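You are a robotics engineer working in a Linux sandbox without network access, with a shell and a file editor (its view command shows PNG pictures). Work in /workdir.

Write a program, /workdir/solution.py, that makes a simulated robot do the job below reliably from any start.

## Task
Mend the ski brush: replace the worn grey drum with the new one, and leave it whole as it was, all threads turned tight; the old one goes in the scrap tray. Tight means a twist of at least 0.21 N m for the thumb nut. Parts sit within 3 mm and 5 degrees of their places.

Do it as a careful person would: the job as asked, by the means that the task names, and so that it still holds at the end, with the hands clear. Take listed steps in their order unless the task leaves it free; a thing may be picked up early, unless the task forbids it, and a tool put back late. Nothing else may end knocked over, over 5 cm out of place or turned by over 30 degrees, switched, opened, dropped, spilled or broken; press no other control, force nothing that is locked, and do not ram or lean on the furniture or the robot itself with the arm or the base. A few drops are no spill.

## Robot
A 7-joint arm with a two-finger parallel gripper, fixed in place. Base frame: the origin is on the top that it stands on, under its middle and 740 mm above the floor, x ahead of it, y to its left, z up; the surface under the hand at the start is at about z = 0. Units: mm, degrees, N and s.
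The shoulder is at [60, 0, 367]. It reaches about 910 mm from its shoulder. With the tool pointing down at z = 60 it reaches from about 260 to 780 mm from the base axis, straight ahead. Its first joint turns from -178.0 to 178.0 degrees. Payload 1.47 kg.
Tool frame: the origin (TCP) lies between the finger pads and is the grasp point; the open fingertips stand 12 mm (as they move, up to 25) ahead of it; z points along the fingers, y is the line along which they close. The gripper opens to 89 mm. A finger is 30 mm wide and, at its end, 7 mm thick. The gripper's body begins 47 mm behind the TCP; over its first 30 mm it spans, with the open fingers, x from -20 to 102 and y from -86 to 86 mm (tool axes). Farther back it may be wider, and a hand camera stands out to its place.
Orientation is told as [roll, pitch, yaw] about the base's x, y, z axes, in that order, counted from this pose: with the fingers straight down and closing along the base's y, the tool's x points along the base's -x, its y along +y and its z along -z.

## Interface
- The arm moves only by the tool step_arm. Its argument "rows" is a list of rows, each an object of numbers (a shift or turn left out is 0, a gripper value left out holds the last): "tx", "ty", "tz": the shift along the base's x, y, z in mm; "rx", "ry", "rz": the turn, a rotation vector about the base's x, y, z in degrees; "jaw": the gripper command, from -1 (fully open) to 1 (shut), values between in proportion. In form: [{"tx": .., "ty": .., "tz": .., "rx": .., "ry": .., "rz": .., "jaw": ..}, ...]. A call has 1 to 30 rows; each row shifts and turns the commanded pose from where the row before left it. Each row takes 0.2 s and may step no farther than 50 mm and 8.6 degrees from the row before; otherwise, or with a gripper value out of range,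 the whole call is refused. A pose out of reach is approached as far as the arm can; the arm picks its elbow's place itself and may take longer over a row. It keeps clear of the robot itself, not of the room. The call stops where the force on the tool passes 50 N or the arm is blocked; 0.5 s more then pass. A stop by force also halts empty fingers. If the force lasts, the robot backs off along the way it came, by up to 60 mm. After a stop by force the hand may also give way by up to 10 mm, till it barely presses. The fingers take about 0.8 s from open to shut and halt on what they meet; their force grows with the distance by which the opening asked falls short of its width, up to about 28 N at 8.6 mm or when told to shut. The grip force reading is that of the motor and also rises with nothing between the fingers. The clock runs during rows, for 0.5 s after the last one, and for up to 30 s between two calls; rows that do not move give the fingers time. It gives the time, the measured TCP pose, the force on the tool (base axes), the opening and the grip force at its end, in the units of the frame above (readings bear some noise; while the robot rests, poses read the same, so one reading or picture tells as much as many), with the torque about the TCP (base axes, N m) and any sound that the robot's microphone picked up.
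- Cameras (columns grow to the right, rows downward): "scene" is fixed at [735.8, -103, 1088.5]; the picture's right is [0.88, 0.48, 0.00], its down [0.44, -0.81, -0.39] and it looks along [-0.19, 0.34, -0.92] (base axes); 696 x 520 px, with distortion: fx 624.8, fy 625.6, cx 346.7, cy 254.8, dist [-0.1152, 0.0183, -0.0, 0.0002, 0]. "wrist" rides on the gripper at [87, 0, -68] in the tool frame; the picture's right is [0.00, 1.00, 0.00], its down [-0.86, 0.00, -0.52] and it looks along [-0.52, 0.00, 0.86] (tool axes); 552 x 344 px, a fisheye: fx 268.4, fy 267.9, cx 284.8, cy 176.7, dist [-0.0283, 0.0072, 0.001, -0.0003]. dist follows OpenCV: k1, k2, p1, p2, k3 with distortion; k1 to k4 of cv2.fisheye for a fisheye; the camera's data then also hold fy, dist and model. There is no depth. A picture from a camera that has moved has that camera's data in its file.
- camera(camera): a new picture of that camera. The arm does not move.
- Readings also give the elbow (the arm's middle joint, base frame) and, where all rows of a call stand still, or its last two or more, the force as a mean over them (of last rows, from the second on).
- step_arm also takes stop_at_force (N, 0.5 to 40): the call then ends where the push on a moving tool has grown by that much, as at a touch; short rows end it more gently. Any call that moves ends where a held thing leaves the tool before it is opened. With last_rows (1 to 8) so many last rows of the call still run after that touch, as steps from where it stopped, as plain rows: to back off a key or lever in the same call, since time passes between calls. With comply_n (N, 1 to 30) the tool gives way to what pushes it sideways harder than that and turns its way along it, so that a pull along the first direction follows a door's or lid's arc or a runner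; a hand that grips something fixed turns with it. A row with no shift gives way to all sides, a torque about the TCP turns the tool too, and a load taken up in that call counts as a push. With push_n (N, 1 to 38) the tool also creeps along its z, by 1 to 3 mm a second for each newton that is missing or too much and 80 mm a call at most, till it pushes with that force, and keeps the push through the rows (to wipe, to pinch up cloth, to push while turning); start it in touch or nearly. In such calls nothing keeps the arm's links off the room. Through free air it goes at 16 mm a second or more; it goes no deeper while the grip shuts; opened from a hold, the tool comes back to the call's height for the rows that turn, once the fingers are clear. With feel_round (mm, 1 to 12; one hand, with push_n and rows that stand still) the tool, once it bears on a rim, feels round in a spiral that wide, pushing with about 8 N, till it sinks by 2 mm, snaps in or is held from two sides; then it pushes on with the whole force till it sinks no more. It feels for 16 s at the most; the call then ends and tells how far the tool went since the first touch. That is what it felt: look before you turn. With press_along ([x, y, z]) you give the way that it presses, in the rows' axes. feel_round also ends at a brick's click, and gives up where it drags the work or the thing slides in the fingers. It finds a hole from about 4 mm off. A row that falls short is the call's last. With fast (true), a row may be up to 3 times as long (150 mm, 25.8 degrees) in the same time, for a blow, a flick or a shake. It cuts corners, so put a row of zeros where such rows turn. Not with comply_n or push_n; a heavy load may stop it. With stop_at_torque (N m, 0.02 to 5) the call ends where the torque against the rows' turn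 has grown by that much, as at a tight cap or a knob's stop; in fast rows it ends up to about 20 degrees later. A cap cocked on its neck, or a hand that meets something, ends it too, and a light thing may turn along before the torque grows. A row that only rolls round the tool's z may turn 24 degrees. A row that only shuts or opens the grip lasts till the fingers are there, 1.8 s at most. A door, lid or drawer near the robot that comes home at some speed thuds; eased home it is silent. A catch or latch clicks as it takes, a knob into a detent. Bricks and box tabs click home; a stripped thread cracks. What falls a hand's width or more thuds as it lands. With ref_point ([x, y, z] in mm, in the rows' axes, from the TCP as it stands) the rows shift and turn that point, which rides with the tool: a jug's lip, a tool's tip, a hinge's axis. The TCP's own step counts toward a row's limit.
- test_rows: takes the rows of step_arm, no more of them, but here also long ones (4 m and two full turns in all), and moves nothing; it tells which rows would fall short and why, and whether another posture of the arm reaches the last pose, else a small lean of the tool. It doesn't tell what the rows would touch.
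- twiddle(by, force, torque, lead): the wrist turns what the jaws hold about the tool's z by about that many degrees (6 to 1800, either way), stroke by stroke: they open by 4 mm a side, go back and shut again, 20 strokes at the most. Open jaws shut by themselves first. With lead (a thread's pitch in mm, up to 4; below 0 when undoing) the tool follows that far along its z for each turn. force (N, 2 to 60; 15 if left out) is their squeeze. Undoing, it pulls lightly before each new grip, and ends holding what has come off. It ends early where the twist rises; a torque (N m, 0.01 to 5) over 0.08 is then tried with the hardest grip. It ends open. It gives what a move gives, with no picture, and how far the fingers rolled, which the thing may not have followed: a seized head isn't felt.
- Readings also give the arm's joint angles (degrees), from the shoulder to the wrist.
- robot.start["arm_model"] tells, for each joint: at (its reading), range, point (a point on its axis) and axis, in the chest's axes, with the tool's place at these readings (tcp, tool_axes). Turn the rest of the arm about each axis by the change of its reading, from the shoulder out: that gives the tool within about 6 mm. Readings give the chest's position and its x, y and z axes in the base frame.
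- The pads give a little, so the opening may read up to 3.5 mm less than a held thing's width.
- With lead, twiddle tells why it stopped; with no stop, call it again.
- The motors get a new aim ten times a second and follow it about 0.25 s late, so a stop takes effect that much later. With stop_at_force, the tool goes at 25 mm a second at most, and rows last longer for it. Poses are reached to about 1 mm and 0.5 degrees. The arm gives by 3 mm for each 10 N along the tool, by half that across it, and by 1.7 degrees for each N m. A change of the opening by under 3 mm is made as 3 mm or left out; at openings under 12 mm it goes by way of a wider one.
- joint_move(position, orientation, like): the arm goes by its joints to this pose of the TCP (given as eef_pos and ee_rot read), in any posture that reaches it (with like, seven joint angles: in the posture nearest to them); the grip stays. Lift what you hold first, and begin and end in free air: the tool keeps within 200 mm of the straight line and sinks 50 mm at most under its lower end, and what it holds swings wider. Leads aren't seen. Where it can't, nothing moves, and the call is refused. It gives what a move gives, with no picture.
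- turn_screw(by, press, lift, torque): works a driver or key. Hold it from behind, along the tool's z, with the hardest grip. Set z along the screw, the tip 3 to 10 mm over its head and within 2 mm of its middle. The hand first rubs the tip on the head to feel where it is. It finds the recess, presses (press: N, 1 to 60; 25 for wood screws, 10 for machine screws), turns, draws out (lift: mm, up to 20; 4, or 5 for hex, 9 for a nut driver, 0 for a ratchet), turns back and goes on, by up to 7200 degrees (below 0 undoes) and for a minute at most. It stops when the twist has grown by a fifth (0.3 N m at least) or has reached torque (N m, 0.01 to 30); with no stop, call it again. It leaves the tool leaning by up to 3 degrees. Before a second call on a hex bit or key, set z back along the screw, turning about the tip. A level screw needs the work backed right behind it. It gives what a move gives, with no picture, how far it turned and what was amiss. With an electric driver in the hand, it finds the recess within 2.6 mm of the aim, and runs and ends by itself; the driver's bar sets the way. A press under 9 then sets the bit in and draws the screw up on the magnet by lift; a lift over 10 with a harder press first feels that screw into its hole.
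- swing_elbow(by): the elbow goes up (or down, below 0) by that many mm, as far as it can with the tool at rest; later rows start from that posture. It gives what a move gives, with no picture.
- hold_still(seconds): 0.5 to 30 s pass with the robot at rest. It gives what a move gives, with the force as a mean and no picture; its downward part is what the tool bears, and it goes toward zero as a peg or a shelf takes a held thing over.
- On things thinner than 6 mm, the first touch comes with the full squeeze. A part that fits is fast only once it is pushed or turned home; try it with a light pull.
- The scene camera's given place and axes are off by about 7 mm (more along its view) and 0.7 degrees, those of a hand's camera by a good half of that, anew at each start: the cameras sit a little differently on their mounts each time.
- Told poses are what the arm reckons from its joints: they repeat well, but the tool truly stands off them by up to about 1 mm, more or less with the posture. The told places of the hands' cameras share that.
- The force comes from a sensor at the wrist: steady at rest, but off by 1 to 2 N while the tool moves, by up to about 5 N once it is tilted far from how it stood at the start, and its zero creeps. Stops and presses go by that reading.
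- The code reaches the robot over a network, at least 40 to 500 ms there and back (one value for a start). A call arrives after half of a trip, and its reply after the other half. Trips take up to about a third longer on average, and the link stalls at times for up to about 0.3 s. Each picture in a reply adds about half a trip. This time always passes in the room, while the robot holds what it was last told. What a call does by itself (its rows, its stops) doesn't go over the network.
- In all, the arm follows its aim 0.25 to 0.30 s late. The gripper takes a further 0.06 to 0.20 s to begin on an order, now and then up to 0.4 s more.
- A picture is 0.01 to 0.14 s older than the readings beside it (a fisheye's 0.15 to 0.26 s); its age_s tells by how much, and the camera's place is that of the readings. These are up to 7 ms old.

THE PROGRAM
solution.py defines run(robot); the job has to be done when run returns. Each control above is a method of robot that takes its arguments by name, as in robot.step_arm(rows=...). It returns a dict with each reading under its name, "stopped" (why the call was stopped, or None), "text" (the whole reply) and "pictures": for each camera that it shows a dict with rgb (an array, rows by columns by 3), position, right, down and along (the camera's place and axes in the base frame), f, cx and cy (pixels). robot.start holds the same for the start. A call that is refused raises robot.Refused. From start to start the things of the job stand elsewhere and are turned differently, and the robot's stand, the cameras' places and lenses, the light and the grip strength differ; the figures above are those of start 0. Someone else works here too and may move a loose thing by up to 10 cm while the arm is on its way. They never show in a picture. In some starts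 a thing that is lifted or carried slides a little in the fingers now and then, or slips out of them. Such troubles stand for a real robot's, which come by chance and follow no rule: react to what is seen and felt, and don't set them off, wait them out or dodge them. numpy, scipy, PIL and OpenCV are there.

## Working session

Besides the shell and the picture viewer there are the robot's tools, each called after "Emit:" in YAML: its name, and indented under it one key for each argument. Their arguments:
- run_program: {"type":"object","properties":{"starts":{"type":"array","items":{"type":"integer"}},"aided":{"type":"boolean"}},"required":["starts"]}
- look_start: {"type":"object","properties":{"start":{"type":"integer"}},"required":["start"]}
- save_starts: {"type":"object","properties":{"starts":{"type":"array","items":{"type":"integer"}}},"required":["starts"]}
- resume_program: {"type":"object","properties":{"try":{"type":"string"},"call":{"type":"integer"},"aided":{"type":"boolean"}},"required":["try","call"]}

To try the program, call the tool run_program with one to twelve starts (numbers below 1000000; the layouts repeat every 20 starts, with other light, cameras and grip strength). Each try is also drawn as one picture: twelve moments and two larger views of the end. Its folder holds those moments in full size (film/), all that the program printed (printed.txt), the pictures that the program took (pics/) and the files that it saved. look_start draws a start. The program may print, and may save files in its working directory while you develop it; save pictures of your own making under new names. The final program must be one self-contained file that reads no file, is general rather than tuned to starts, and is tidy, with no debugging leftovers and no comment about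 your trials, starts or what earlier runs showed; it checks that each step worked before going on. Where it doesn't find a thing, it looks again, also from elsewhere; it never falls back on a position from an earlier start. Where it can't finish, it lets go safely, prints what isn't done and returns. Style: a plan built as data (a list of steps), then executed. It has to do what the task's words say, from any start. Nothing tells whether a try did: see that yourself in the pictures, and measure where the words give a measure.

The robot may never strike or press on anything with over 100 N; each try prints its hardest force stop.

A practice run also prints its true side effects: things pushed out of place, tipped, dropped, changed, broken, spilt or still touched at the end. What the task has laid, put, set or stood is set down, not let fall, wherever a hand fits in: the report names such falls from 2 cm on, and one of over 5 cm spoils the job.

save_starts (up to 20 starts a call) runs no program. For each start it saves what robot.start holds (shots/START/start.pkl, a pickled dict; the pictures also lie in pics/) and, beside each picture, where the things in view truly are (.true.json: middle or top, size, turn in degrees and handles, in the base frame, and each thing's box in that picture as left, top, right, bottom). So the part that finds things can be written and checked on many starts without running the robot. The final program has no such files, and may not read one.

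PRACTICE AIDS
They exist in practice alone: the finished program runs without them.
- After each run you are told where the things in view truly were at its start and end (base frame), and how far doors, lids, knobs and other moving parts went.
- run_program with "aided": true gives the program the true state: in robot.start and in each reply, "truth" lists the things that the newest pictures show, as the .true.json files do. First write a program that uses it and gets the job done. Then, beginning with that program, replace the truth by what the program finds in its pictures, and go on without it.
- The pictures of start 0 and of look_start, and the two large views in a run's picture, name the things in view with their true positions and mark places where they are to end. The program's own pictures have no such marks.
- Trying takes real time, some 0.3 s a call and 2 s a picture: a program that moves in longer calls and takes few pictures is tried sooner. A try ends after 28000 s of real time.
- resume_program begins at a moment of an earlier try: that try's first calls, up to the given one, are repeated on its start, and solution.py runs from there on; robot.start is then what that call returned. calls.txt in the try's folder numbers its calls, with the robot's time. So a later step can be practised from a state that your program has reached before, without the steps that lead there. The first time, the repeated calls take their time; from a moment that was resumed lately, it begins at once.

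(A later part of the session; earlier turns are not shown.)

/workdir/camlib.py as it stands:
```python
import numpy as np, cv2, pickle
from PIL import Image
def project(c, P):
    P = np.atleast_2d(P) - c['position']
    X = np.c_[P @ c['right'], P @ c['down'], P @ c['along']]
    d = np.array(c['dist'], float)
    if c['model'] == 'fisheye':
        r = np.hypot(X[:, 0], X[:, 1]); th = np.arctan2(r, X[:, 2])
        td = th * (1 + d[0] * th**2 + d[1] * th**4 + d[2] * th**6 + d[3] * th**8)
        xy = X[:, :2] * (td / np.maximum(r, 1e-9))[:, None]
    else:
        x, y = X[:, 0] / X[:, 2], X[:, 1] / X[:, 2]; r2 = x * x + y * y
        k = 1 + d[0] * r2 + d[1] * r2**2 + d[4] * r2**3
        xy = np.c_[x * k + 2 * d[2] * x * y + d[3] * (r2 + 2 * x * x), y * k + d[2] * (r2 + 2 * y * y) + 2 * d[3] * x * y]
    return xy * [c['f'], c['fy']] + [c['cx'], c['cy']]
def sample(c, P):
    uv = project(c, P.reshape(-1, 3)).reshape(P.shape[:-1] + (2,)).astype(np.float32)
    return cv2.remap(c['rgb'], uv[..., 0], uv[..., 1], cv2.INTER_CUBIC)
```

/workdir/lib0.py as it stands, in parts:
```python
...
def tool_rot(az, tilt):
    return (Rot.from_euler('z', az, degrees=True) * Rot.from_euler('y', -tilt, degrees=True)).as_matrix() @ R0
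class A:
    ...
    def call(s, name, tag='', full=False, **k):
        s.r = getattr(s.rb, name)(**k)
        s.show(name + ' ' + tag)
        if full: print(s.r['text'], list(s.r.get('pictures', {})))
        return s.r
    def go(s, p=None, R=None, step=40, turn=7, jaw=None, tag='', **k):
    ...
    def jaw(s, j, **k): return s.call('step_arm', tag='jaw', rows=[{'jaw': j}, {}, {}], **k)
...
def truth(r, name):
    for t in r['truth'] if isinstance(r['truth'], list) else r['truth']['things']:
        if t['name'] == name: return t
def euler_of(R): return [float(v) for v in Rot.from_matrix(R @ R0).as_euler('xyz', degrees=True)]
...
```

View /workdir/v/z.png

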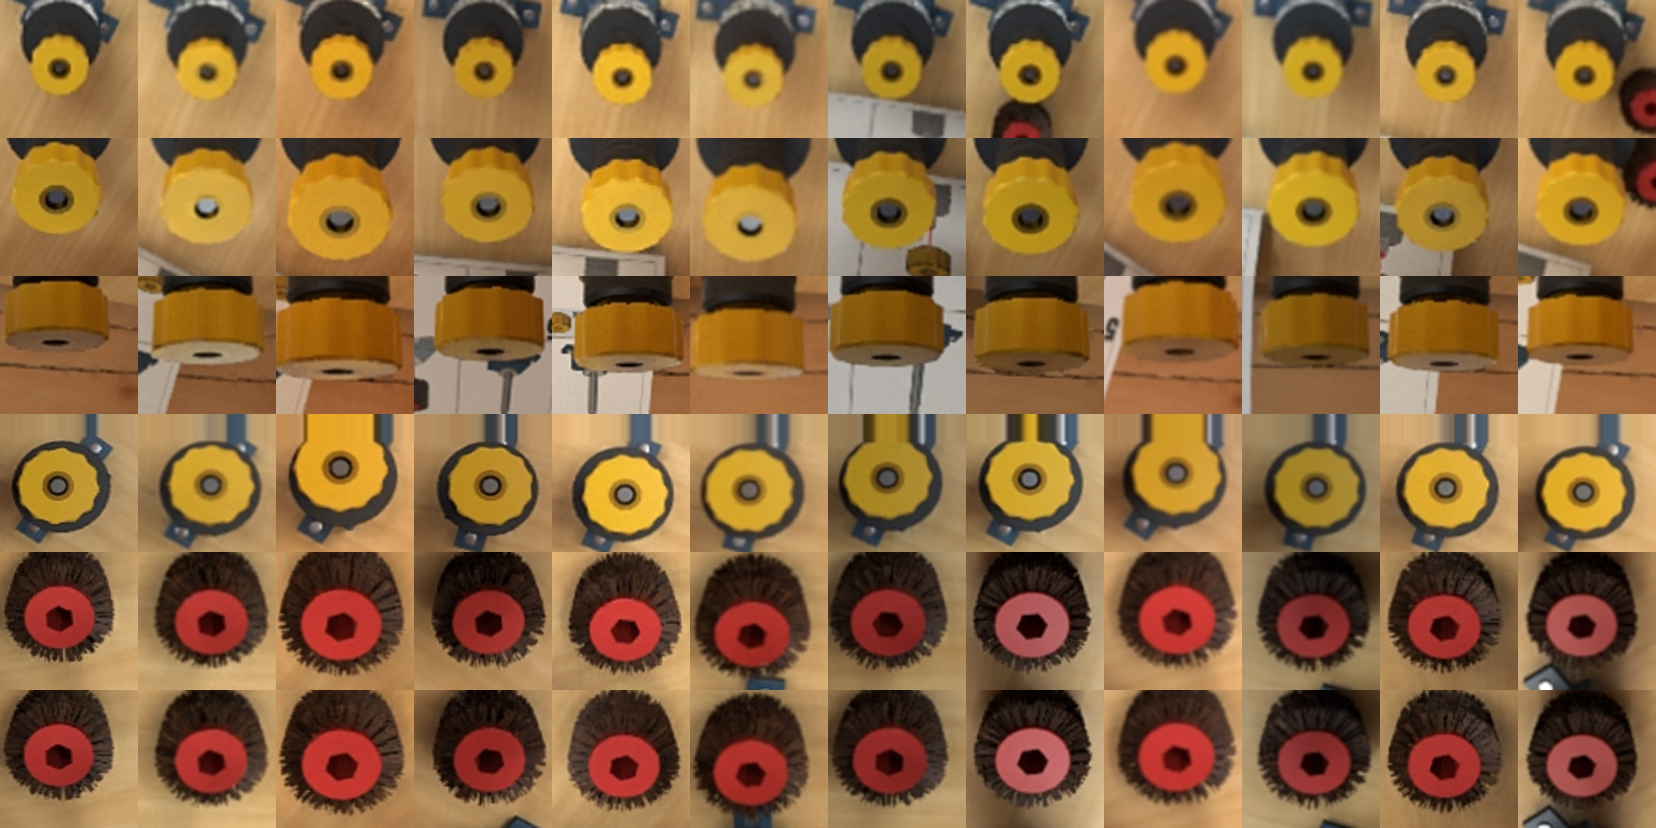

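```bash
cd /workdir && cat > t3.py <<'EOF'
from camlib import *
S=[0,1,2,3,5,7,8,10,13,17,18,19]
def chroma(rgb):
    L=np.log(cv2.GaussianBlur(rgb.astype(np.float32),(0,0),0.8)+8)
    return L[...,0]-L[...,1], L[...,1]-L[...,2], L.mean(-1)
def wood(a,b,l):
    m=(a>.03)&(a<.5)&(b>.2)&(b<.9)&(l>4.2)
    H,xe,ye=np.histogram2d(a[m],b[m],bins=(47,35),range=((.03,.5),(.2,.9)))
    H=cv2.GaussianBlur(H,(0,0),1.5); i,j=np.unravel_index(H.argmax(),H.shape)
    return xe[i]+.005,ye[j]+.01
ims=[]
for s in S:
    o=f'{s}: '
    for n in ['c0','c1','c6','d0','e1','s1']:
        c=list(pickle.load(open(f'runs/006_start{s}/{n}.pkl','rb'))['pictures'].values())[0]
        a,b,l=chroma(c['rgb']); w=wood(a,b,l); o+='%.2f %.2f | '%w
        if (s,n) in [(0,'c0'),(2,'c6'),(7,'c0'),(17,'c6'),(13,'s1'),(19,'d0')]:
            h=344
            v=np.hstack([c['rgb'],cv2.applyColorMap(np.clip((a-w[0])*600+128,0,255).astype(np.uint8),cv2.COLORMAP_JET)[...,::-1],cv2.applyColorMap(np.clip((b-w[1])*300+128,0,255).astype(np.uint8),cv2.COLORMAP_JET)[...,::-1]])
            ims.append(cv2.resize(v,(1350,280),interpolation=cv2.INTER_AREA))
    print(o)
Image.fromarray(np.vstack(ims)).save('v/z.png')
EOF
python3 t3.py
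```

```text
0: 0.21 0.39 | 0.21 0.39 | 0.20 0.35 | 0.20 0.37 | 0.20 0.37 | 0.23 0.41 | 
1: 0.21 0.41 | 0.21 0.41 | 0.21 0.37 | 0.21 0.39 | 0.21 0.39 | 0.23 0.39 | 
2: 0.30 0.47 | 0.30 0.47 | 0.29 0.45 | 0.29 0.45 | 0.29 0.45 | 0.27 0.47 | 
3: 0.26 0.41 | 0.24 0.41 | 0.24 0.39 | 0.24 0.39 | 0.24 0.37 | 0.26 0.45 | 
5: 0.23 0.41 | 0.23 0.41 | 0.23 0.39 | 0.23 0.41 | 0.23 0.41 | 0.24 0.43 | 
7: 0.23 0.41 | 0.24 0.43 | 0.23 0.39 | 0.23 0.41 | 0.23 0.41 | 0.17 0.37 | 
8: 0.18 0.35 | 0.18 0.35 | 0.17 0.31 | 0.18 0.37 | 0.18 0.35 | 0.24 0.39 | 
10: 0.18 0.37 | 0.18 0.37 | 0.18 0.33 | 0.18 0.35 | 0.18 0.35 | 0.21 0.39 | 
13: 0.27 0.41 | 0.26 0.39 | 0.24 0.37 | 0.26 0.39 | 0.26 0.39 | 0.21 0.33 | 
17: 0.17 0.33 | 0.17 0.33 | 0.15 0.29 | 0.15 0.29 | 0.15 0.29 | 0.21 0.39 | 
18: 0.23 0.39 | 0.23 0.41 | 0.21 0.37 | 0.21 0.39 | 0.21 0.39 | 0.34 0.43 | 
19: 0.24 0.43 | 0.23 0.43 | 0.21 0.39 | 0.23 0.41 | 0.23 0.41 | 0.27 0.47 | 
```

View /workdir/v/z.png

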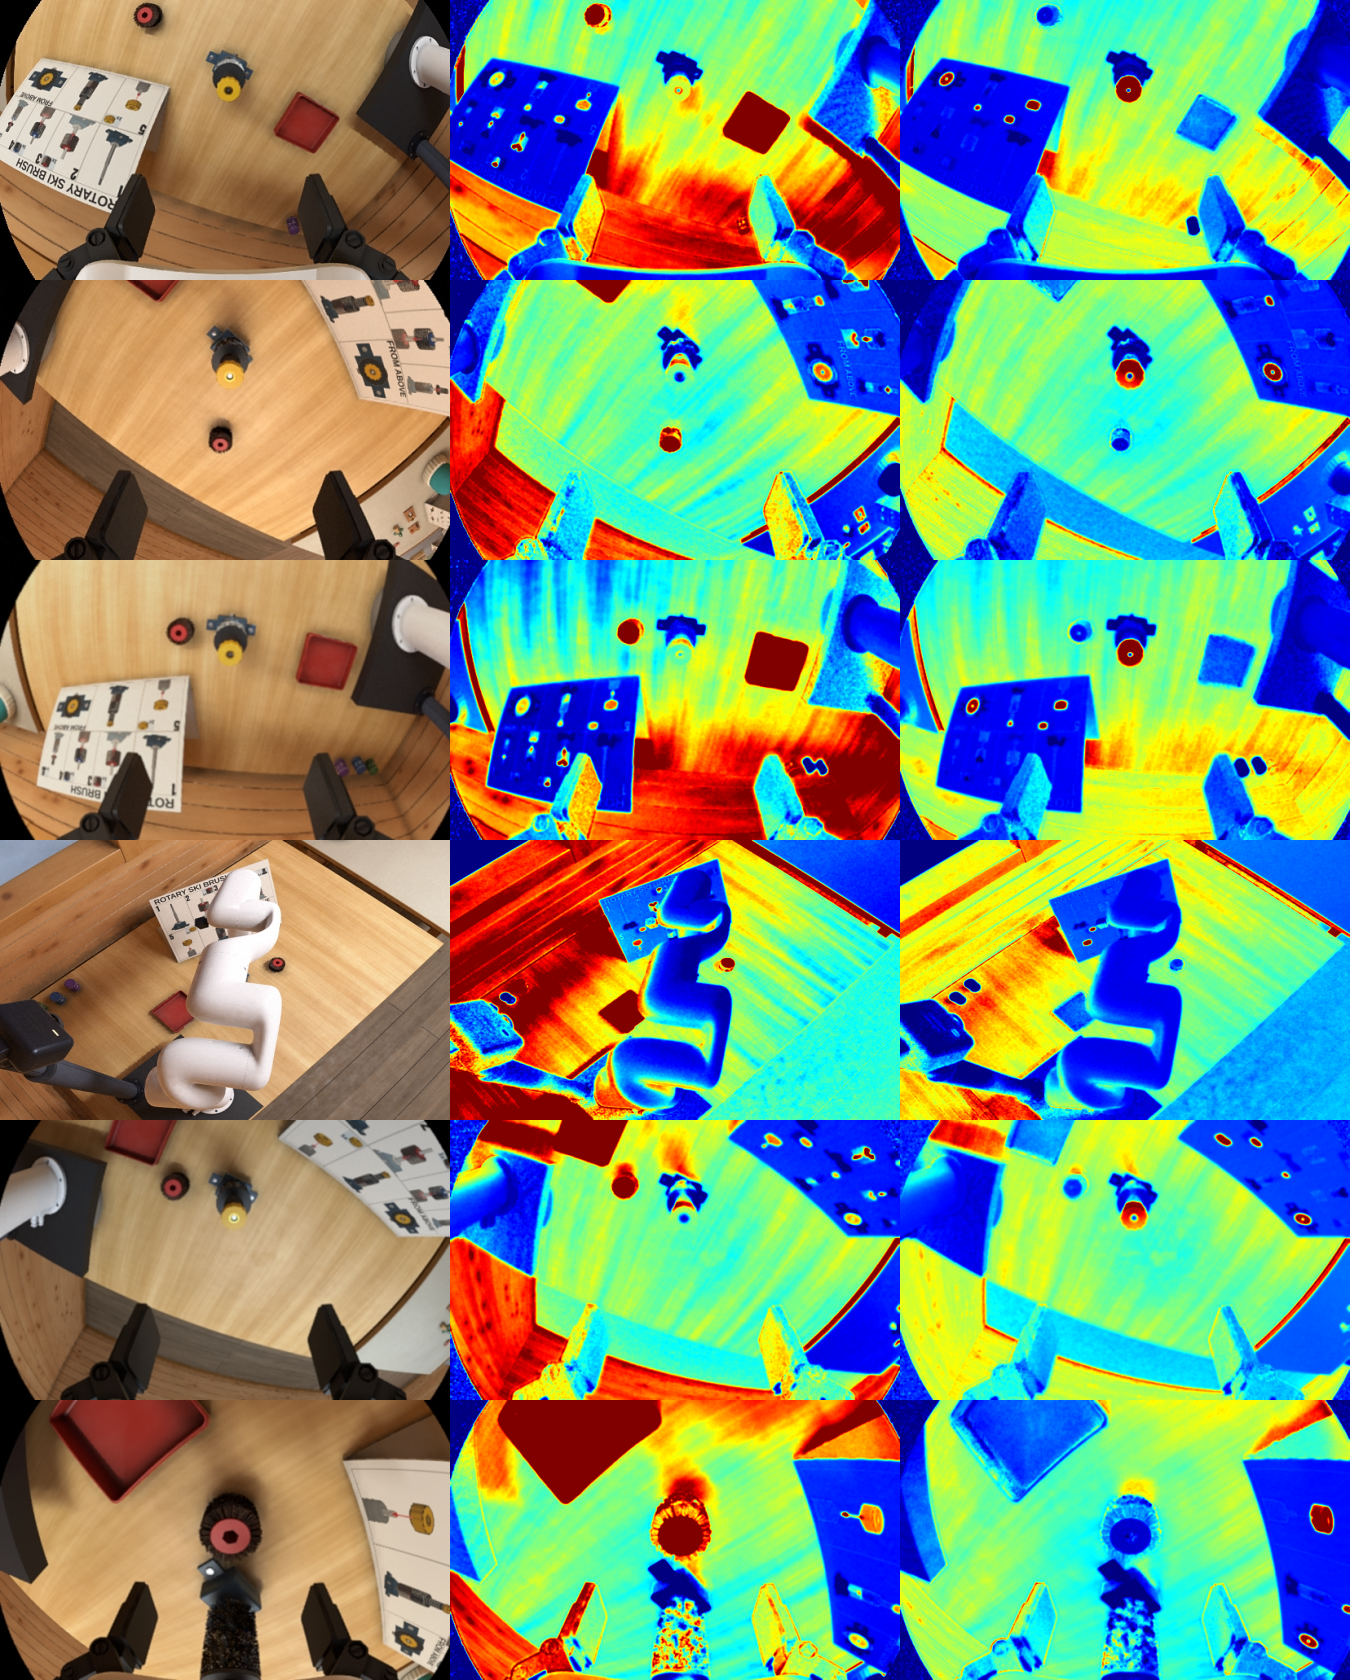

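```bash
cd /workdir && cat lib0.py > solution.py; cat >> solution.py <<'EOF'
import sys
def run(robot):
    sys.stdout = open('log.txt', 'w')
    a = A(robot); a.show = lambda tag='': None
    B = np.array(truth(robot.start, 'thumb nut')['centre']) * [1, 1, 0]; Z = np.array([0, 0, 1.])
    rad = np.degrees(np.arctan2(B[1], B[0] - 60)); az = rad + 30
    def st(tag):
        r = a.r; t = truth(robot.camera(camera='wrist'), 'thumb nut')
        print(tag, r['time_s'], r['eef_pos'], 'F', r['wrist_force'], 'Mz', r['moment'][2], 'op', r['opening'], 'J3,7', r['joint angles'][2], r['joint angles'][6], t['centre'], t['yaw'], t['tilt'], r['stopped'], flush=True)
    def roll(deg, per=20, lead=0, **k):
        n = int(np.ceil(abs(deg) / per))
        a.call('step_arm', rows=[{'rz': deg / n, 'tz': lead * deg / 360 / n}] * n, **k)
    a.call('joint_move', position=list(B + 330 * Z), orientation=euler_of(tool_rot(az, 0)), like=[rad, 0, 0, 115, 0, 70, 150])
    a.go(B + 202.5 * Z, jaw=0); a.jaw(1); st('grip')
    o = []
    for i in range(12): roll(1.5); o.append(a.r['moment'][2])
    print('break', o); st('broke')
    first = 18
    for k in range(10):
        try: roll(300 - first, lead=1.25)
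        except robot.Refused as e:
            print('refused', e); roll(300 - first); a.call('step_arm', rows=[{'tz': 1.04}])
        first = 0; st('stroke')
        a.call('step_arm', rows=[{'tz': 3}, {}, {}]); f = a.r['mean force'][2]; print('  pull', f)
        if f > -3: break
        a.call('step_arm', rows=[{'tz': -3}]); a.jaw(0); roll(-300); a.jaw(1)
    a.call('step_arm', rows=[{'tz': 10}] * 2); st('off')
    roll(0.1)
    a.call('step_arm', rows=[{'tz': -3}] * 12, stop_at_force=5); st('on')
    a.call('step_arm', rows=[{'tz': -1}, {}, {}]); st('pressed')
    for k in range(12):
        try: roll(-300, per=20 if k < 5 else 10, lead=1.25, stop_at_torque=0.08)
        except robot.Refused as e:
            roll(-300, per=20 if k < 5 else 10, stop_at_torque=0.08)
            if not a.r['stopped']: a.call('step_arm', rows=[{'tz': -1.04}])
        st('down')
        if a.r['stopped']: break
        if k < 2:
            a.call('step_arm', rows=[{'tz': 3}, {}, {}]); print('  pull', a.r['mean force'][2]); a.call('step_arm', rows=[{'tz': -3}])
        a.jaw(0); roll(300); a.jaw(1)
    a.jaw(0); roll(a.r['joint angles'][6]); a.jaw(1); st('regrip')
    o = []
    for i in range(40):
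        roll(-2); o.append(a.r['moment'][2])
        if i % 5 == 4: st('t')
        if abs(o[-1]) > 0.6: break
    print('tight', o); st('tight'); print(a.r['text'])
    a.jaw(0); a.jaw(1)
    o = []
    for i in range(14): roll(1.5); o.append(a.r['moment'][2])
    print('break', o); st('broke')
    sys.stdout.flush()
EOF
```

```text
(no output)
```

Emit:
run_program:
  starts: [0]
  aided: true

```text
start 0: the program ran to its end; ended at 329 s after 177 calls; force stops 0; side effects: roto nut is still touched; picture: runs/007_start0/film.png
truly, at the start (base frame, mm): new drum middle [637.0, 231.0, 21.0], turned 143.0 degrees; white nylon drum middle [430.0, 270.0, 103.0], turned 0.0 degrees; brush grip middle [430.0, 270.0, 150.0], turned 0.0 degrees; thumb nut middle [430.0, 270.0, 185.0], turned 0.0 degrees; worn grey drum middle [430.0, 270.0, 61.0], turned 0.0 degrees; roto scrap top [200.0, 310.0, 4.0], turned 0.0 degrees
truly, at the end (base frame, mm): new drum middle [637.0, 231.0, 21.0], turned 143.0 degrees; white nylon drum middle [430.0, 270.0, 103.0], turned 0.0 degrees; brush grip middle [430.0, 270.0, 150.0], turned 0.0 degrees; thumb nut middle [430.0, 270.0, 185.0], turned -140.0 degrees; worn grey drum middle [430.0, 270.0, 61.0], turned 0.0 degrees; roto scrap top [200.0, 310.0, 4.0], turned 0.0 degrees; scrap tray middle [200.0, 310.0, 13.0], turned 0.0 degrees; leaflet middle [730.0, 492.0, 133.0], turned 7.0 degrees
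```

```bash
cd /workdir; cut -c1-220 $(ls -d runs/* | tail -1)/log.txt | grep -v -e ^chest -e ^elbow -e ^joint
```

```text
grip 10.2 [430.0, 269.8, 202.3] F [0.4, -0.3, -0.1] Mz 0.0 op 31.5 J3,7 1.4 150.2 [430.0, 270.0, 185.0] 0.0 0 None
break [0.0, -0.07, -0.09, -0.1, -0.09, -0.07, -0.02, -0.06, -0.05, -0.03, 0.01, 0.01]
broke 24.2 [430.1, 269.7, 202.4] F [-0.9, -0.3, 0.3] Mz 0.01 op 31.5 J3,7 2.9 132.6 [430.0, 270.0, 185.0] 18.0 0 None
stroke 28.7 [429.5, 269.8, 203.4] F [0.3, 0.1, -2.6] Mz 0.01 op 31.5 J3,7 31.2 -144.9 [430.0, 270.0, 186.0] -60.0 0 None
  pull -7.87
stroke 43.6 [430.1, 270.1, 205.1] F [-0.2, 0.0, 0.4] Mz 0.02 op 31.5 J3,7 30.8 -144.8 [430.0, 270.0, 187.0] -121.0 0 None
  pull -6.5
stroke 58.5 [430.0, 270.1, 206.5] F [0.4, 0.0, 0.6] Mz -0.01 op 31.5 J3,7 30.4 -144.9 [430.0, 270.0, 188.0] 179.0 0 None
  pull -6.56
stroke 73.9 [430.5, 270.0, 207.9] F [-0.3, 0.6, -1.1] Mz 0.03 op 31.5 J3,7 30.0 -145.2 [430.0, 270.0, 189.0] 119.0 0 None
  pull -7.9
stroke 89.9 [430.3, 269.8, 209.5] F [0.4, 0.8, -2.2] Mz -0.02 op 31.5 J3,7 29.7 -145.7 [430.0, 270.0, 190.0] 59.0 0 None
  pull -7.2
stroke 104.8 [430.0, 270.1, 211.3] F [-0.6, -0.1, 0.5] Mz -0.03 op 31.5 J3,7 29.5 -145.6 [430.0, 270.0, 191.0] -1.0 0 None
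  pull -6.54
stroke 120.3 [429.9, 270.0, 212.1] F [1.0, 1.1, -2.9] Mz 0.03 op 31.5 J3,7 29.0 -145.7 [430.0, 270.0, 192.0] -61.0 0 None
  pull -7.86
stroke 136.0 [429.9, 270.0, 214.2] F [-0.1, 0.2, -0.5] Mz 0.0 op 31.5 J3,7 28.9 -146.1 [430.0, 270.0, 194.0] -121.0 0 None
  pull -0.13
off 139.4 [430.0, 270.2, 237.7] F [-0.6, 0.3, -0.1] Mz 0.0 op 31.5 J3,7 29.2 -147.3 [430.0, 270.0, 217.0] -121.0 0 None
on 143.9 [430.0, 269.9, 213.3] F [-0.6, -0.1, 0.2] Mz -0.01 op 31.5 J3,7 28.8 -145.8 [430.0, 270.0, 192.0] -122.0 0 stopped in row 10: the force on the tool changed by as much as was asked; the commanded pose now lies on
pressed 146.1 [430.0, 269.9, 213.3] F [-1.3, -0.7, 2.6] Mz -0.03 op 31.5 J3,7 28.9 -146.3 [430.0, 270.0, 192.0] -121.0 0 None
down 152.2 [430.0, 269.7, 212.4] F [-1.0, -0.6, 3.0] Mz 0.03 op 31.5 J3,7 7.2 150.6 [430.0, 270.0, 191.0] -61.0 0 None
  pull -3.48
down 168.1 [430.1, 270.0, 210.0] F [0.1, 0.4, 0.1] Mz 0.01 op 31.5 J3,7 7.0 150.5 [430.0, 270.0, 190.0] -1.0 0 None
  pull -4.5
down 184.3 [430.0, 270.2, 208.4] F [-0.2, -0.3, 0.3] Mz 0.0 op 31.5 J3,7 6.9 150.9 [430.0, 270.0, 189.0] 59.0 0 None
down 198.4 [430.0, 270.0, 206.9] F [-0.4, -0.1, 0.3] Mz 0.02 op 31.5 J3,7 6.7 150.8 [430.0, 270.0, 188.0] 119.0 0 None
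down 211.7 [430.2, 270.3, 205.2] F [-0.4, 0.4, 0.2] Mz 0.04 op 31.5 J3,7 6.4 150.8 [430.0, 270.0, 187.0] 179.0 0 None
down 230.6 [430.1, 270.0, 204.0] F [0.6, 1.0, -0.1] Mz -0.03 op 31.5 J3,7 6.3 151.1 [430.0, 270.0, 186.0] -122.0 0 None
down 248.6 [430.3, 269.8, 203.7] F [0.6, 1.0, 0.1] Mz -0.03 op 31.5 J3,7 6.3 150.4 [430.0, 270.0, 185.0] -62.0 0 None
down 260.4 [430.0, 270.1, 204.4] F [0.4, 0.6, -0.3] Mz 0.09 op 31.5 J3,7 25.9 -92.7 [430.0, 270.0, 185.0] -115.0 0 stopped in row 6: the torque grew by the amount asked; the commanded pose is now the measured one
regrip 266.8 [430.2, 269.9, 204.3] F [0.2, -1.3, 0.3] Mz 0.09 op 31.5 J3,7 18.0 -1.4 [430.0, 270.0, 185.0] -115.0 0 None
t 273.0 [430.2, 269.8, 204.2] F [-0.6, -0.1, -0.3] Mz 0.03 op 31.5 J3,7 17.3 8.1 [430.0, 270.0, 185.0] -124.0 0 None
t 279.2 [430.2, 269.9, 204.1] F [-0.5, 0.3, 0.0] Mz 0.23 op 32.0 J3,7 16.5 17.8 [430.0, 270.0, 185.0] -134.0 0 None
t 285.5 [430.1, 269.9, 204.0] F [-1.0, -0.4, 0.1] Mz 0.42 op 32.0 J3,7 15.7 27.6 [430.0, 270.0, 185.0] -143.0 0 None
t 292.4 [429.9, 269.9, 204.0] F [-0.6, -0.4, 0.0] Mz 0.21 op 32.0 J3,7 14.9 37.7 [430.0, 270.0, 185.0] -144.0 0 None
t 298.6 [429.8, 269.9, 204.4] F [-0.1, -0.9, -0.3] Mz 0.42 op 31.2 J3,7 14.2 47.3 [430.0, 270.0, 185.0] -145.0 0 None
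t 304.7 [429.7, 270.0, 204.5] F [-0.4, 0.1, 0.1] Mz 0.58 op 31.2 J3,7 13.4 57.0 [430.0, 270.0, 185.0] -152.0 0 None
tight [0.12, 0.07, 0.09, -0.01, 0.03, 0.16, 0.2, 0.14, 0.19, 0.23, 0.04, 0.16, 0.34, 0.28, 0.42, 0.43, 0.33, 0.39, 0.14, 0.21, 0.28, 0.24, 0.14, 0.09, 0.42, 0.45, 0.42, 0.55, 0.47, 0.58, 0.43, 0.69]
tight 307.6 [429.6, 270.0, 204.7] F [0.5, 0.2, 0.1] Mz 0.69 op 31.2 J3,7 13.2 60.7 [430.0, 270.0, 185.0] -155.0 0 None
time_s: 307.6
eef_pos: [429.6, 270.0, 204.7]
ee_rot: [-0.1, 0.1, 157.5]
wrist_force: [0.5, 0.2, 0.1]
moment: [-0.17, 0.04, 0.69]
opening: 31.2
finger_force: 27.5
break [-0.2, -0.31, -0.47, -0.46, -0.51, -0.32, -0.25, -0.3, -0.38, -0.2, -0.36, -0.29, -0.28, -0.26]
broke 328.5 [430.3, 269.8, 204.0] F [-0.2, -1.1, 0.0] Mz -0.26 op 31.2 J3,7 14.7 41.4 [430.0, 270.0, 185.0] -140.0 0 None
```

```bash
mkdir -p /workdir/src && cd /workdir && cat > src/p1_model.py <<'EOF'
"""Mend the rotary ski brush: take it apart, scrap the worn drum, build it up with the new one.

Units are mm, degrees, N and N m, in the base frame. The job is the list PLAN at the end.
"""
from dataclasses import dataclass, replace

import cv2
import numpy as np
from scipy import ndimage, optimize
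from scipy.spatial.transform import Rotation

UP = np.array([0.0, 0.0, 1.0])


class Trouble(Exception):
    """A step did not work out; it may be tried again."""


def level(angle):
    """The level unit vector at this angle from the base's x."""
    return np.array([np.cos(np.radians(angle)), np.sin(np.radians(angle)), 0.0])


def turned(yaw, pitch=0.0):
    return Rotation.from_euler("yz", [pitch, yaw], degrees=True).as_matrix()


def wrap(angle, period=360.0):
    return (angle + period / 2) % period - period / 2


def at_height(point, z):
    return np.array([point[0], point[1], z], float)


def apart(a, b):
    """The level distance between two points."""
    return float(np.hypot(a[0] - b[0], a[1] - b[1]))


def cylinder(low, high, radius):
    rim = [radius * level(a) for a in range(0, 360, 15)]
    return np.array([p + z * UP for z in (low, high) for p in rim])


# ---------------------------------------------------------------- the brush and its parts

SHAFT_TIP = 192.0       # the shaft is a hexagon below, then round, then a threaded stud
HEXAGON_TOP = 124.0
THREAD_START = 184.0    # height of the nut's foot where the thread takes it
PITCH = 1.25
BASE_RADIUS, BASE_HEIGHT = 55.0, 36.0
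TIGHT = 0.21
TRAY_HALF, TRAY_RIM, TRAY_FLOOR = np.array([65.0, 60.0]), 26.0, 4.0
SLANT = 42.0            # the hand's tilt at which its body passes the shaft
SLIDE = 30.0            # how far a part can slide down in the fingers and still be held


@dataclass(frozen=True)
class Part:
    name: str
    shape: tuple        # coaxial cylinders (from, to, radius), from the foot up
    seat: float         # height of its foot on the shaft
    hold: float         # height of the TCP over its foot
    tilt: float         # the hand's tilt when it is put on or taken off
    colour: str         # of its upper face
    leans: tuple        # angles from upright at which it can rest
    hexagon: bool = False

    @property
    def height(self):
        return self.shape[-1][1]

    @property
    def radius(self):
        return self.shape[0][2]

    @property
    def width(self):
        return 2 * self.shape[-1][2]

    def pieces(self):
        return [cylinder(*c) for c in self.shape]


DRUM = ((0.0, 42.0, 27.5),)
OLD = Part("worn drum", DRUM, 40.0, 33.0, SLANT, "grey", (0, 90), hexagon=True)
NEW = replace(OLD, name="new drum", colour="red")
WHITE = replace(OLD, name="white drum", colour="blue", seat=82.0)
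GRIP = Part("grip", ((0.0, 4.0, 27.0), (4.0, 52.0, 13.7)), 124.0, 36.0, 0.0, "black", (0, 106, 180))
NUT = Part("thumb nut", ((0.0, 18.0, 15.7),), 176.0, 27.0, 0.0, "yellow", (0, 90))


@dataclass(frozen=True)
class Rest:
    """How a part rests: its middle, and the heading toward which its top leans, and how far."""
    middle: np.ndarray
    lean: float = 0.0
    heading: float = 0.0
    corner: float = 0.0     # heading of a corner of a hexagonal bore

    def body(self, part):
        axes = turned(self.heading, self.lean)
        return [(p - part.height / 2 * UP) @ axes.T + self.middle for p in part.pieces()]


def resting(part, point, floor=0.0, lean=0.0, heading=0.0):
    low = min(p[:, 2].min() for p in Rest(np.zeros(3), lean).body(part))
    return Rest(at_height(point, floor - low), lean, heading)


@dataclass(frozen=True)
class Tray:
    middle: np.ndarray
    heading: float

    def rim(self, count=1):
        corners = TRAY_HALF * [(1, 1), (-1, 1), (-1, -1), (1, -1), (1, 1)]
        flat = np.vstack([np.linspace(a, b, count, endpoint=False) for a, b in zip(corners, corners[1:])])
        return flat @ turned(self.heading)[:, :2].T + at_height(self.middle, TRAY_RIM)

    def body(self):
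        return [np.vstack([self.rim(4), self.rim(4) - TRAY_RIM * UP])]

    def holds(self, point):
        local = (point - self.middle) @ turned(self.heading)
        return bool(np.all(np.abs(local[:2]) < TRAY_HALF - 10))


EOF
cat > src/p2_view.py <<'EOF'
# ---------------------------------------------------------------- pictures

class View:
    """A picture with its camera and its colours, which are taken relative to the bench's wood."""

    def __init__(self, picture, mount=np.zeros(6)):
        self.picture = picture
        self.rgb = picture["rgb"].astype(np.float32)
        self.focal = np.array([picture["f"], picture.get("fy", picture["f"])])
        self.centre = np.array([picture["cx"], picture["cy"]])
        self.dist = np.array(picture.get("dist", np.zeros(5)), float)
        self.fisheye = picture.get("model") == "fisheye"
        self.remount(mount)
        self._classify()

    def remount(self, mount):
        """Correct the camera's told place by a shift and a turn in its own axes."""
        told = np.column_stack([self.picture[k] for k in ("right", "down", "along")])
        self.position = self.picture["position"] + told @ mount[:3]
        self.axes = told @ Rotation.from_rotvec(mount[3:], degrees=True).as_matrix()

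    def _classify(self):
        logs = np.log(cv2.GaussianBlur(self.rgb, (0, 0), 0.7) + 8)
        rg, gb, light = logs[..., 0] - logs[..., 1], logs[..., 1] - logs[..., 2], logs.mean(-1)
        woody = (rg > 0.05) & (rg < 0.45) & (gb > 0.22) & (gb < 0.7) & (light > np.percentile(light, 50))
        if not woody.any():
            raise Trouble("the bench is not in the picture")
        rg, gb, light = (c - np.median(c[woody]) for c in (rg, gb, light))
        self.yellow = (gb - rg > 0.25) & (gb > 0.2) & (light > -1.2)
        self.red = (rg - gb > 0.42) & (rg > 0.25) & (light > -1.6)
        self.blue = (rg + gb < -0.95) & (light > -1.6)
        self.wood = (gb + 0.25 * light > -0.2) & (light > -1.3) & (np.abs(gb - rg) < 0.25)
        self.dark = (light < -0.7) & ~self.wood

    def project(self, points):
        local = (np.asarray(points) - self.position) @ self.axes
        d = self.dist
        if self.fisheye:
            off = np.maximum(np.hypot(local[..., 0], local[..., 1]), 1e-9)
            t = np.arctan2(off, local[..., 2])
            bent = np.where(t < 1.4, t * np.polyval([d[3], d[2], d[1], d[0], 1], t * t), t)
            flat = local[..., :2] * (bent / off)[..., None]
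        else:
            flat = np.clip(local[..., :2] / np.maximum(local[..., 2:], 1.0), -1.2, 1.2)
            flat = flat * np.polyval([d[4], d[1], d[0], 1], (flat ** 2).sum(-1))[..., None]
        return flat * self.focal + self.centre

    def on_plane(self, pixels, z):
        """Where the rays through these pixels meet the level plane at z."""
        flat = ((np.asarray(pixels, float) - self.centre) / self.focal).reshape(-1, 1, 2)
        undistort = cv2.fisheye.undistortPoints if self.fisheye else cv2.undistortPoints
        flat = undistort(flat, np.eye(3), self.dist).reshape(-1, 2)
        rays = np.column_stack([flat, np.ones(len(flat))]) @ self.axes.T
        points = self.position + rays * ((z - self.position[2]) / np.minimum(rays[:, 2:], -0.02))
        return points.reshape(np.shape(pixels)[:-1] + (3,))

    def scale(self, point):
        """Pixels to the millimetre at this point."""
        return self.focal[0] / np.linalg.norm(point - self.position)

    def sample(self, image, points):
        """The picture's values at a grid of points; zero outside it."""
        pixels = self.project(points).astype(np.float32)
        return cv2.remap(image.astype(np.float32), pixels[..., 0], pixels[..., 1], cv2.INTER_LINEAR)

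    def patch(self, image, point, reach, step=0.25):
        """A level square round a point, seen from above, and its offsets as complex numbers."""
        x, y = np.meshgrid(*[np.arange(-reach, reach + step / 2, step)] * 2)
        return self.sample(image, point + np.dstack([x, y, 0 * x])), x + 1j * y

    def open_field(self):
        """The pixels that neither the fingers nor the lens's rim can hide."""
        rows, columns = np.indices(self.wood.shape)
        x, y = (columns - self.centre[0]) / self.focal[0], (rows - self.centre[1]) / self.focal[1]
        if not self.fisheye:
            return np.ones(self.wood.shape, bool)
        return (np.hypot(x, y) < 0.98) & ((y < 0.13) | ((np.abs(x) < 0.3) & (y < 0.4)))

    def silhouette(self, body, corner=(0, 0), shape=None):
        mask = np.zeros(shape or self.wood.shape, np.uint8)
        for piece in body:
            pixels = np.round((self.project(piece) - corner) * 16).astype(np.int32)
            cv2.fillConvexPoly(mask, cv2.convexHull(pixels), 255, cv2.LINE_AA, 4)
        return mask

    def share(self, mask, body):
        """How much of a body's silhouette the mask covers."""
        inside = (self.silhouette(body) > 127) & self.open_field()
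        return mask[inside].mean() if inside.any() else 0.0

    def blobs(self, mask, z, least, most):
        """Points at height z behind the mask's patches whose area, in square mm, is in this range."""
        _, _, stats, middles = cv2.connectedComponentsWithStats(mask.astype(np.uint8))
        found = [(self.on_plane(m, z), s[cv2.CC_STAT_AREA]) for s, m in zip(stats[1:], middles[1:]) if s[4] > 20]
        return [p for p, area in found if least < area / self.scale(p) ** 2 < most]

    def fit(self, mask, known, model, starts):
        """Lay the silhouette of model(x, y, heading) over a mask; the best score (to 1) and arguments."""
        points = np.vstack(model(*starts[0]))
        scale = self.scale(points.mean(0))
        pixels, size = self.project(points), np.array(mask.shape[::-1])
        low = np.clip(pixels.min(0) - 35 * scale, 0, size).astype(int)
        high = np.clip(pixels.max(0) + 35 * scale, 0, size).astype(int)
        if np.any(high - low < 8):
            return 0.0, starts[0]
        window = np.s_[low[1]:high[1], low[0]:high[0]]
        weight = known[window].astype(np.float32)
        target = cv2.GaussianBlur(mask[window].astype(np.float32), (0, 0), 0.8) * weight
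        fringe = cv2.getStructuringElement(cv2.MORPH_ELLIPSE, (2 * int(5 * scale + 1) + 1,) * 2)

        def misfit(arguments):
            inner = self.silhouette(model(*arguments), low, weight.shape).astype(np.float32) / 255
            outer = cv2.dilate(inner, fringe) - inner
            filled = (target * inner).sum() / max((weight * inner).sum(), 0.6 * inner.sum(), 1)
            return (target * outer).sum() / max((weight * outer).sum(), 1) - filled

        results = [optimize.minimize(misfit, s, method="Nelder-Mead", options=dict(
            initial_simplex=np.vstack([s, s + np.diag([5.0, 5.0, 15.0])]), xatol=0.15, fatol=2e-3, maxfev=150))
            for s in map(np.array, starts)]
        best = min(results, key=lambda r: r.fun)
        return -best.fun, best.x

    def bore(self, part, top):
        """The middle of the hole in a part's upper face, and the heading of a corner of it, or None."""
        red, green, blue = np.moveaxis(self.rgb, -1, 0)
        paint = {"yellow": (red + green) / 2 - blue, "red": red, "blue": blue}[part.colour]
        edge, cut = (9.5, 0.7) if part.hexagon else (8.5, 0.55)
        for reach in (edge + 3, edge, edge):
            values, offsets = self.patch(paint, top, edge + 5)
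            radius = np.abs(offsets)
            face = np.percentile(values[(radius > edge) & (radius < edge + 4)], 60)
            hole = np.clip((cut - values / max(face, 1.0)) / 0.2 + 0.5, 0, 1) * (radius < reach)
            if hole.sum() < 100:
                return None
            shift = (hole * offsets).sum() / hole.sum()
            top = top + [shift.real, shift.imag, 0]
        if abs(shift) > 0.7 or not 0.12 < hole[radius < edge].mean() < 0.85:
            return None
        sixfold = (hole * ((offsets - shift) / np.maximum(radius, 4)) ** 6).sum()
        return top, np.degrees(np.angle(sixfold)) / 6


def find_brushes(view):
    """Points on the bench over which a yellow nut tops a dark stack, the likeliest first."""
    found = []
    for point in view.blobs(view.yellow, NUT.seat + NUT.height / 2, 350, 1800):
        foot = at_height(point, 0)
        stack = [p + foot + part.seat * UP for part in (OLD, WHITE, GRIP) for p in part.pieces()]
        base = [cylinder(0, BASE_HEIGHT, 0.6 * BASE_RADIUS) + foot]
        score = view.share(view.dark | view.yellow, stack) + view.share(view.dark | view.blue, base)
        if score > 0.9 and 200 < apart(foot, (0, 0)) < 800:
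            found.append((score, foot))
    return [foot for _, foot in sorted(found, key=lambda f: -f[0])]


def find_nut_hole(view, brush):
    """The point on the nut's upper face where its hole shows, or None."""
    points = view.blobs(view.yellow, NUT.seat + NUT.height / 2, 350, 1800)
    start = min(points, key=lambda p: apart(p, brush), default=None)
    if start is None or apart(start, brush) > 70:
        return None
    score, (x, y, _) = view.fit(view.yellow, np.ones_like(view.yellow),
                                lambda x, y, _: resting(NUT, (x, y), NUT.seat).body(NUT), [(*start[:2], 0.0)])
    hole = view.bore(NUT, np.array([x, y, NUT.seat + NUT.height])) if score > 0.5 else None
    return hole and hole[0]


def calibrate(sightings):
    """From (view, point) sightings of the nut's hole: the hand camera's mount, the hole, the worst miss."""
    pixels = [view.project(point) for view, point in sightings]
    start = np.r_[np.zeros(6), np.median([point for _, point in sightings], axis=0)]

    def misses(x):
        for view, _ in sightings:
            view.remount(x[:6])
        return np.array([(view.project(x[6:]) - seen) / view.scale(x[6:])
                         for (view, _), seen in zip(sightings, pixels)])

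    def residuals(x):
        return np.r_[misses(x).ravel() / 0.4, x[:3] / 6.0, x[3:6] / 0.5, (x[8] - start[8]) / 1.0]

    x = optimize.least_squares(residuals, start, loss="soft_l1", f_scale=2.0).x
    return x[:6], x[6:], np.linalg.norm(misses(x), axis=1).max()


def find_tray(view, near=None):
    points = view.blobs(view.red & view.open_field(), TRAY_RIM / 2, 3500, 26000)
    fits = [view.fit(view.red, view.open_field(), lambda x, y, a: Tray(np.array([x, y, 0]), a).body(),
                     [(p[0], p[1], a) for a in (0.0, 45.0, 90.0, 135.0)])
            for p in points if near is None or apart(p, near) < 200]
    score, (x, y, heading) = max(fits, key=lambda f: f[0], default=(0, (0, 0, 0)))
    return Tray(np.array([x, y, 0.0]), heading) if score > 0.65 else None


EOF
cat > t4.py <<'EOF'
import pickle, json, time
exec(open('src/p1_model.py').read()+open('src/p2_view.py').read())
np.set_printoptions(precision=1,suppress=True,linewidth=200)
def tr(l,n): return [t for t in l if t['name']==n][0]
for s in range(20):
    st=pickle.load(open(f'shots/{s}/start.pkl','rb'))
    T=json.load(open(f'shots/{s}/pics/000_scene.true.json'))['things']+json.load(open(f'shots/{s}/pics/000_wrist.true.json'))['things']
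    B=np.array(tr(T,'thumb nut')['centre'])
    print(s,[[np.round((f-B)[:2]).tolist() for f in find_brushes(View(st['pictures'][c]))] for c in ('scene','wrist')],end=' ')
print()
mounts={}
for s in [0,1,2,3,5,7,8,10,13,17,18,19]:
    rs={n:pickle.load(open(f'runs/006_start{s}/{n}.pkl','rb')) for n in ['c0','c1','c2','c3','c4','c5','c6','d0','d1','d3','e0']}
    B=np.array(tr(rs['c0']['truth'],'thumb nut')['centre'])
    S=[]
    for n in ['c0','c1','c3','c4','c5','c6']:
        v=View(rs[n]['pictures']['wrist']); h=find_nut_hole(v,B)
        if h is None: print('miss',s,n)
        else: S.append((v,h))
    m,h,w=calibrate(S); mounts[s]=m
    o=''
    for n in ['d0','d1','d3','e0']:
        v=View(rs[n]['pictures']['wrist'],m); t=tr(rs[n]['truth'],'new drum'); D=np.array(t['centre'])+[0,0,21]
        b=v.bore(NEW,D+[2,-2,0])
        o+=' none' if b is None else f" {(b[0]-D)[:2]} {wrap(b[1]-t['yaw'],60):.0f}"
    t=find_tray(View(rs['c0']['pictures']['wrist'],m)); T=np.array(tr(rs['c0']['truth'],'roto scrap')['top'])
    print(s,m,h-B-[0,0,9],round(w,2),o,t and ((t.middle-T)[:2],round(t.heading)))
pickle.dump(mounts,open('mounts.pkl','wb'))
EOF
time python3 t4.py
```

```text
0 [[[-18.0, -10.0]], [[-4.0, -9.0]]] 1 [[[7.0, -13.0]], [[1.0, -3.0]]] 2 [[[-15.0, 23.0]], [[2.0, 7.0]]] 3 [[[-0.0, -4.0]], [[-1.0, -1.0]]] 4 [[[3.0, -14.0]], [[1.0, -6.0]]] 5 [[[-3.0, 6.0]], [[4.0, 3.0]]] 6 [[[1.0, -5.0]], [[-5.0, 6.0]]] 7 [[[1.0, -10.0]], []] 8 [[[1.0, -6.0]], [[0.0, -1.0]]] 9 [[[5.0, -3.0]], [[-3.0, 9.0]]] 10 [[[-7.0, -19.0]], [[1.0, 0.0]]] 11 [[[-13.0, -28.0]], [[-5.0, 1.0]]] 12 [[[-11.0, 4.0]], []] 13 [[[8.0, -13.0]], [[-4.0, 2.0]]] 14 [[[-6.0, -10.0]], [[8.0, 11.0]]] 15 [[[29.0, -7.0]], []] 16 [[[-5.0, 10.0]], [[-4.0, -0.0]]] 17 [[[-8.0, 0.0]], [[-2.0, 0.0]]] 18 [[[5.0, -3.0]],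 []] 19 [[[-0.0, 6.0]], []] 
miss 0 c5
0 [ 3.9  3.4 -9.2 -0.3  0.2  0.2] [ 0.1 -0.2 -0.2] 0.11  [-0.1 -0. ] -29 [ 0.1 -0.6] -30 [-0.1  0.2] -30 [ 0.2 -0.6] -28 (array([-1.6,  0.1]), 180)
miss 1 c5
1 [ 0.2  0.9 -3.2  0.2 -0.3  0.2] [ 1.1 -0.9 -0.1] 0.16  [ 1.3 -1.5] -28 [ 0.5 -1. ] 29 [ 0.8 -1.4] -30 [ 1. -1.] -30 (array([-1.1,  0.9]), 179)
miss 2 c5
2 [ 1.8 -1.3 13.3  0.2 -0.   0.1] [ 0.1 -0.3  0.2] 0.17  [ 0.6 -1.3] 29 [ 0.4 -0.2] -30 [ 0.1 -0.8] 29 [ 0.9 -0.3] -30 (array([-1.8,  1. ]), -1)
miss 3 c5
3 [-3.4  1.1 -5.5 -0.2  0.4 -0.1] [ 0.4 -0.2 -0.1] 0.15  [ 0.5 -0.4] 29 [-0.4 -0.8] -29 [ 0.7 -0.8] -28 [ 0.8 -1.3] -29 (array([-1.4,  0.6]), 0)
miss 5 c5
5 [-2.7 -2.5 -5.3 -0.2  0.3  0.4] [-0.4 -0.2 -0.1] 0.26  [-0.4 -0.2] 30 [ 0.1 -0.8] -29 [ 0.1 -0.9] 29 [ 0.2 -0.1] 29 (array([-1.1,  1.6]), 135)
miss 7 c5
7 [ 3.7 -4.3  0.6 -0.1 -0.2  0.2] [0.  0.1 0.1] 0.23  [-0.4 -0.1] -29 [-0.1  0.2] -30 [-0.8  0.6] 29 [1.2 0.7] 30 (array([-2.6,  0.9]), 0)
miss 8 c5
8 [ 2.7 -0.   0.7 -0.4 -0.1  0.2] [0.8 0.6 0. ] 0.12  [1.  1.3] -29 [0.5 1.5] -30 [0.5 0.6] -30 [0.9 0.8] 30 (array([-1.,  3.]), 135)
miss 10 c5
10 [ 0.5 -1.9  2.6 -0.3  0.2  0.1] [0.3 1.2 0.1] 0.49  [-0.6  1.2] -30 [-0.6  2.3] 30 [-0.6  2.5] 30 [0.3 2.8] -30 (array([-0.5,  3.1]), 0)
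miss 13 c5
13 [-1.   1.7  3.9 -0.3 -0.1  0.4] [-0.1 -0.6  0.1] 0.16  [-0.7 -0.5] 30 [-0.  -0.2] 29 [-0.1 -0.4] 30 [0.7 0.2] -29 (array([-2.4,  1. ]), -1)
miss 17 c5
17 [-0.3 -2.2 -4.2 -0.6 -0.3 -0.1] [-0.7 -0.6 -0. ] 0.59  [-0.2  0.4] -30 [-0.5  0.3] 29 [-0.1  1.2] 29 [-0.5  0.1] 29 (array([-0.3,  2.1]), 90)
miss 18 c5
18 [ 2.2 -1.9 -1.8 -0.2 -0.  -0.3] [ 0.1 -0.3 -0. ] 0.11  [-0.2 -0.9] 28 [ 1.  -0.8] 30 [ 0.  -0.4] 30 [ 0. -1.] 29 (array([-1.6,  0.5]), 180)
miss 19 c5
miss 19 c6
19 [ 2.5 -0.2 -6.8 -0.  -0.2 -0.2] [ 0.3 -0.2 -0.1] 0.08  [-0.4 -0.5] 29 [-0.1  0.1] 30 [ 0.8 -0.3] 30 [ 0.5 -0. ] -29 (array([-0.5, -1.6]), 45)
real	0m10.638s
user	0m9.066s
sys	0m0.632s
```

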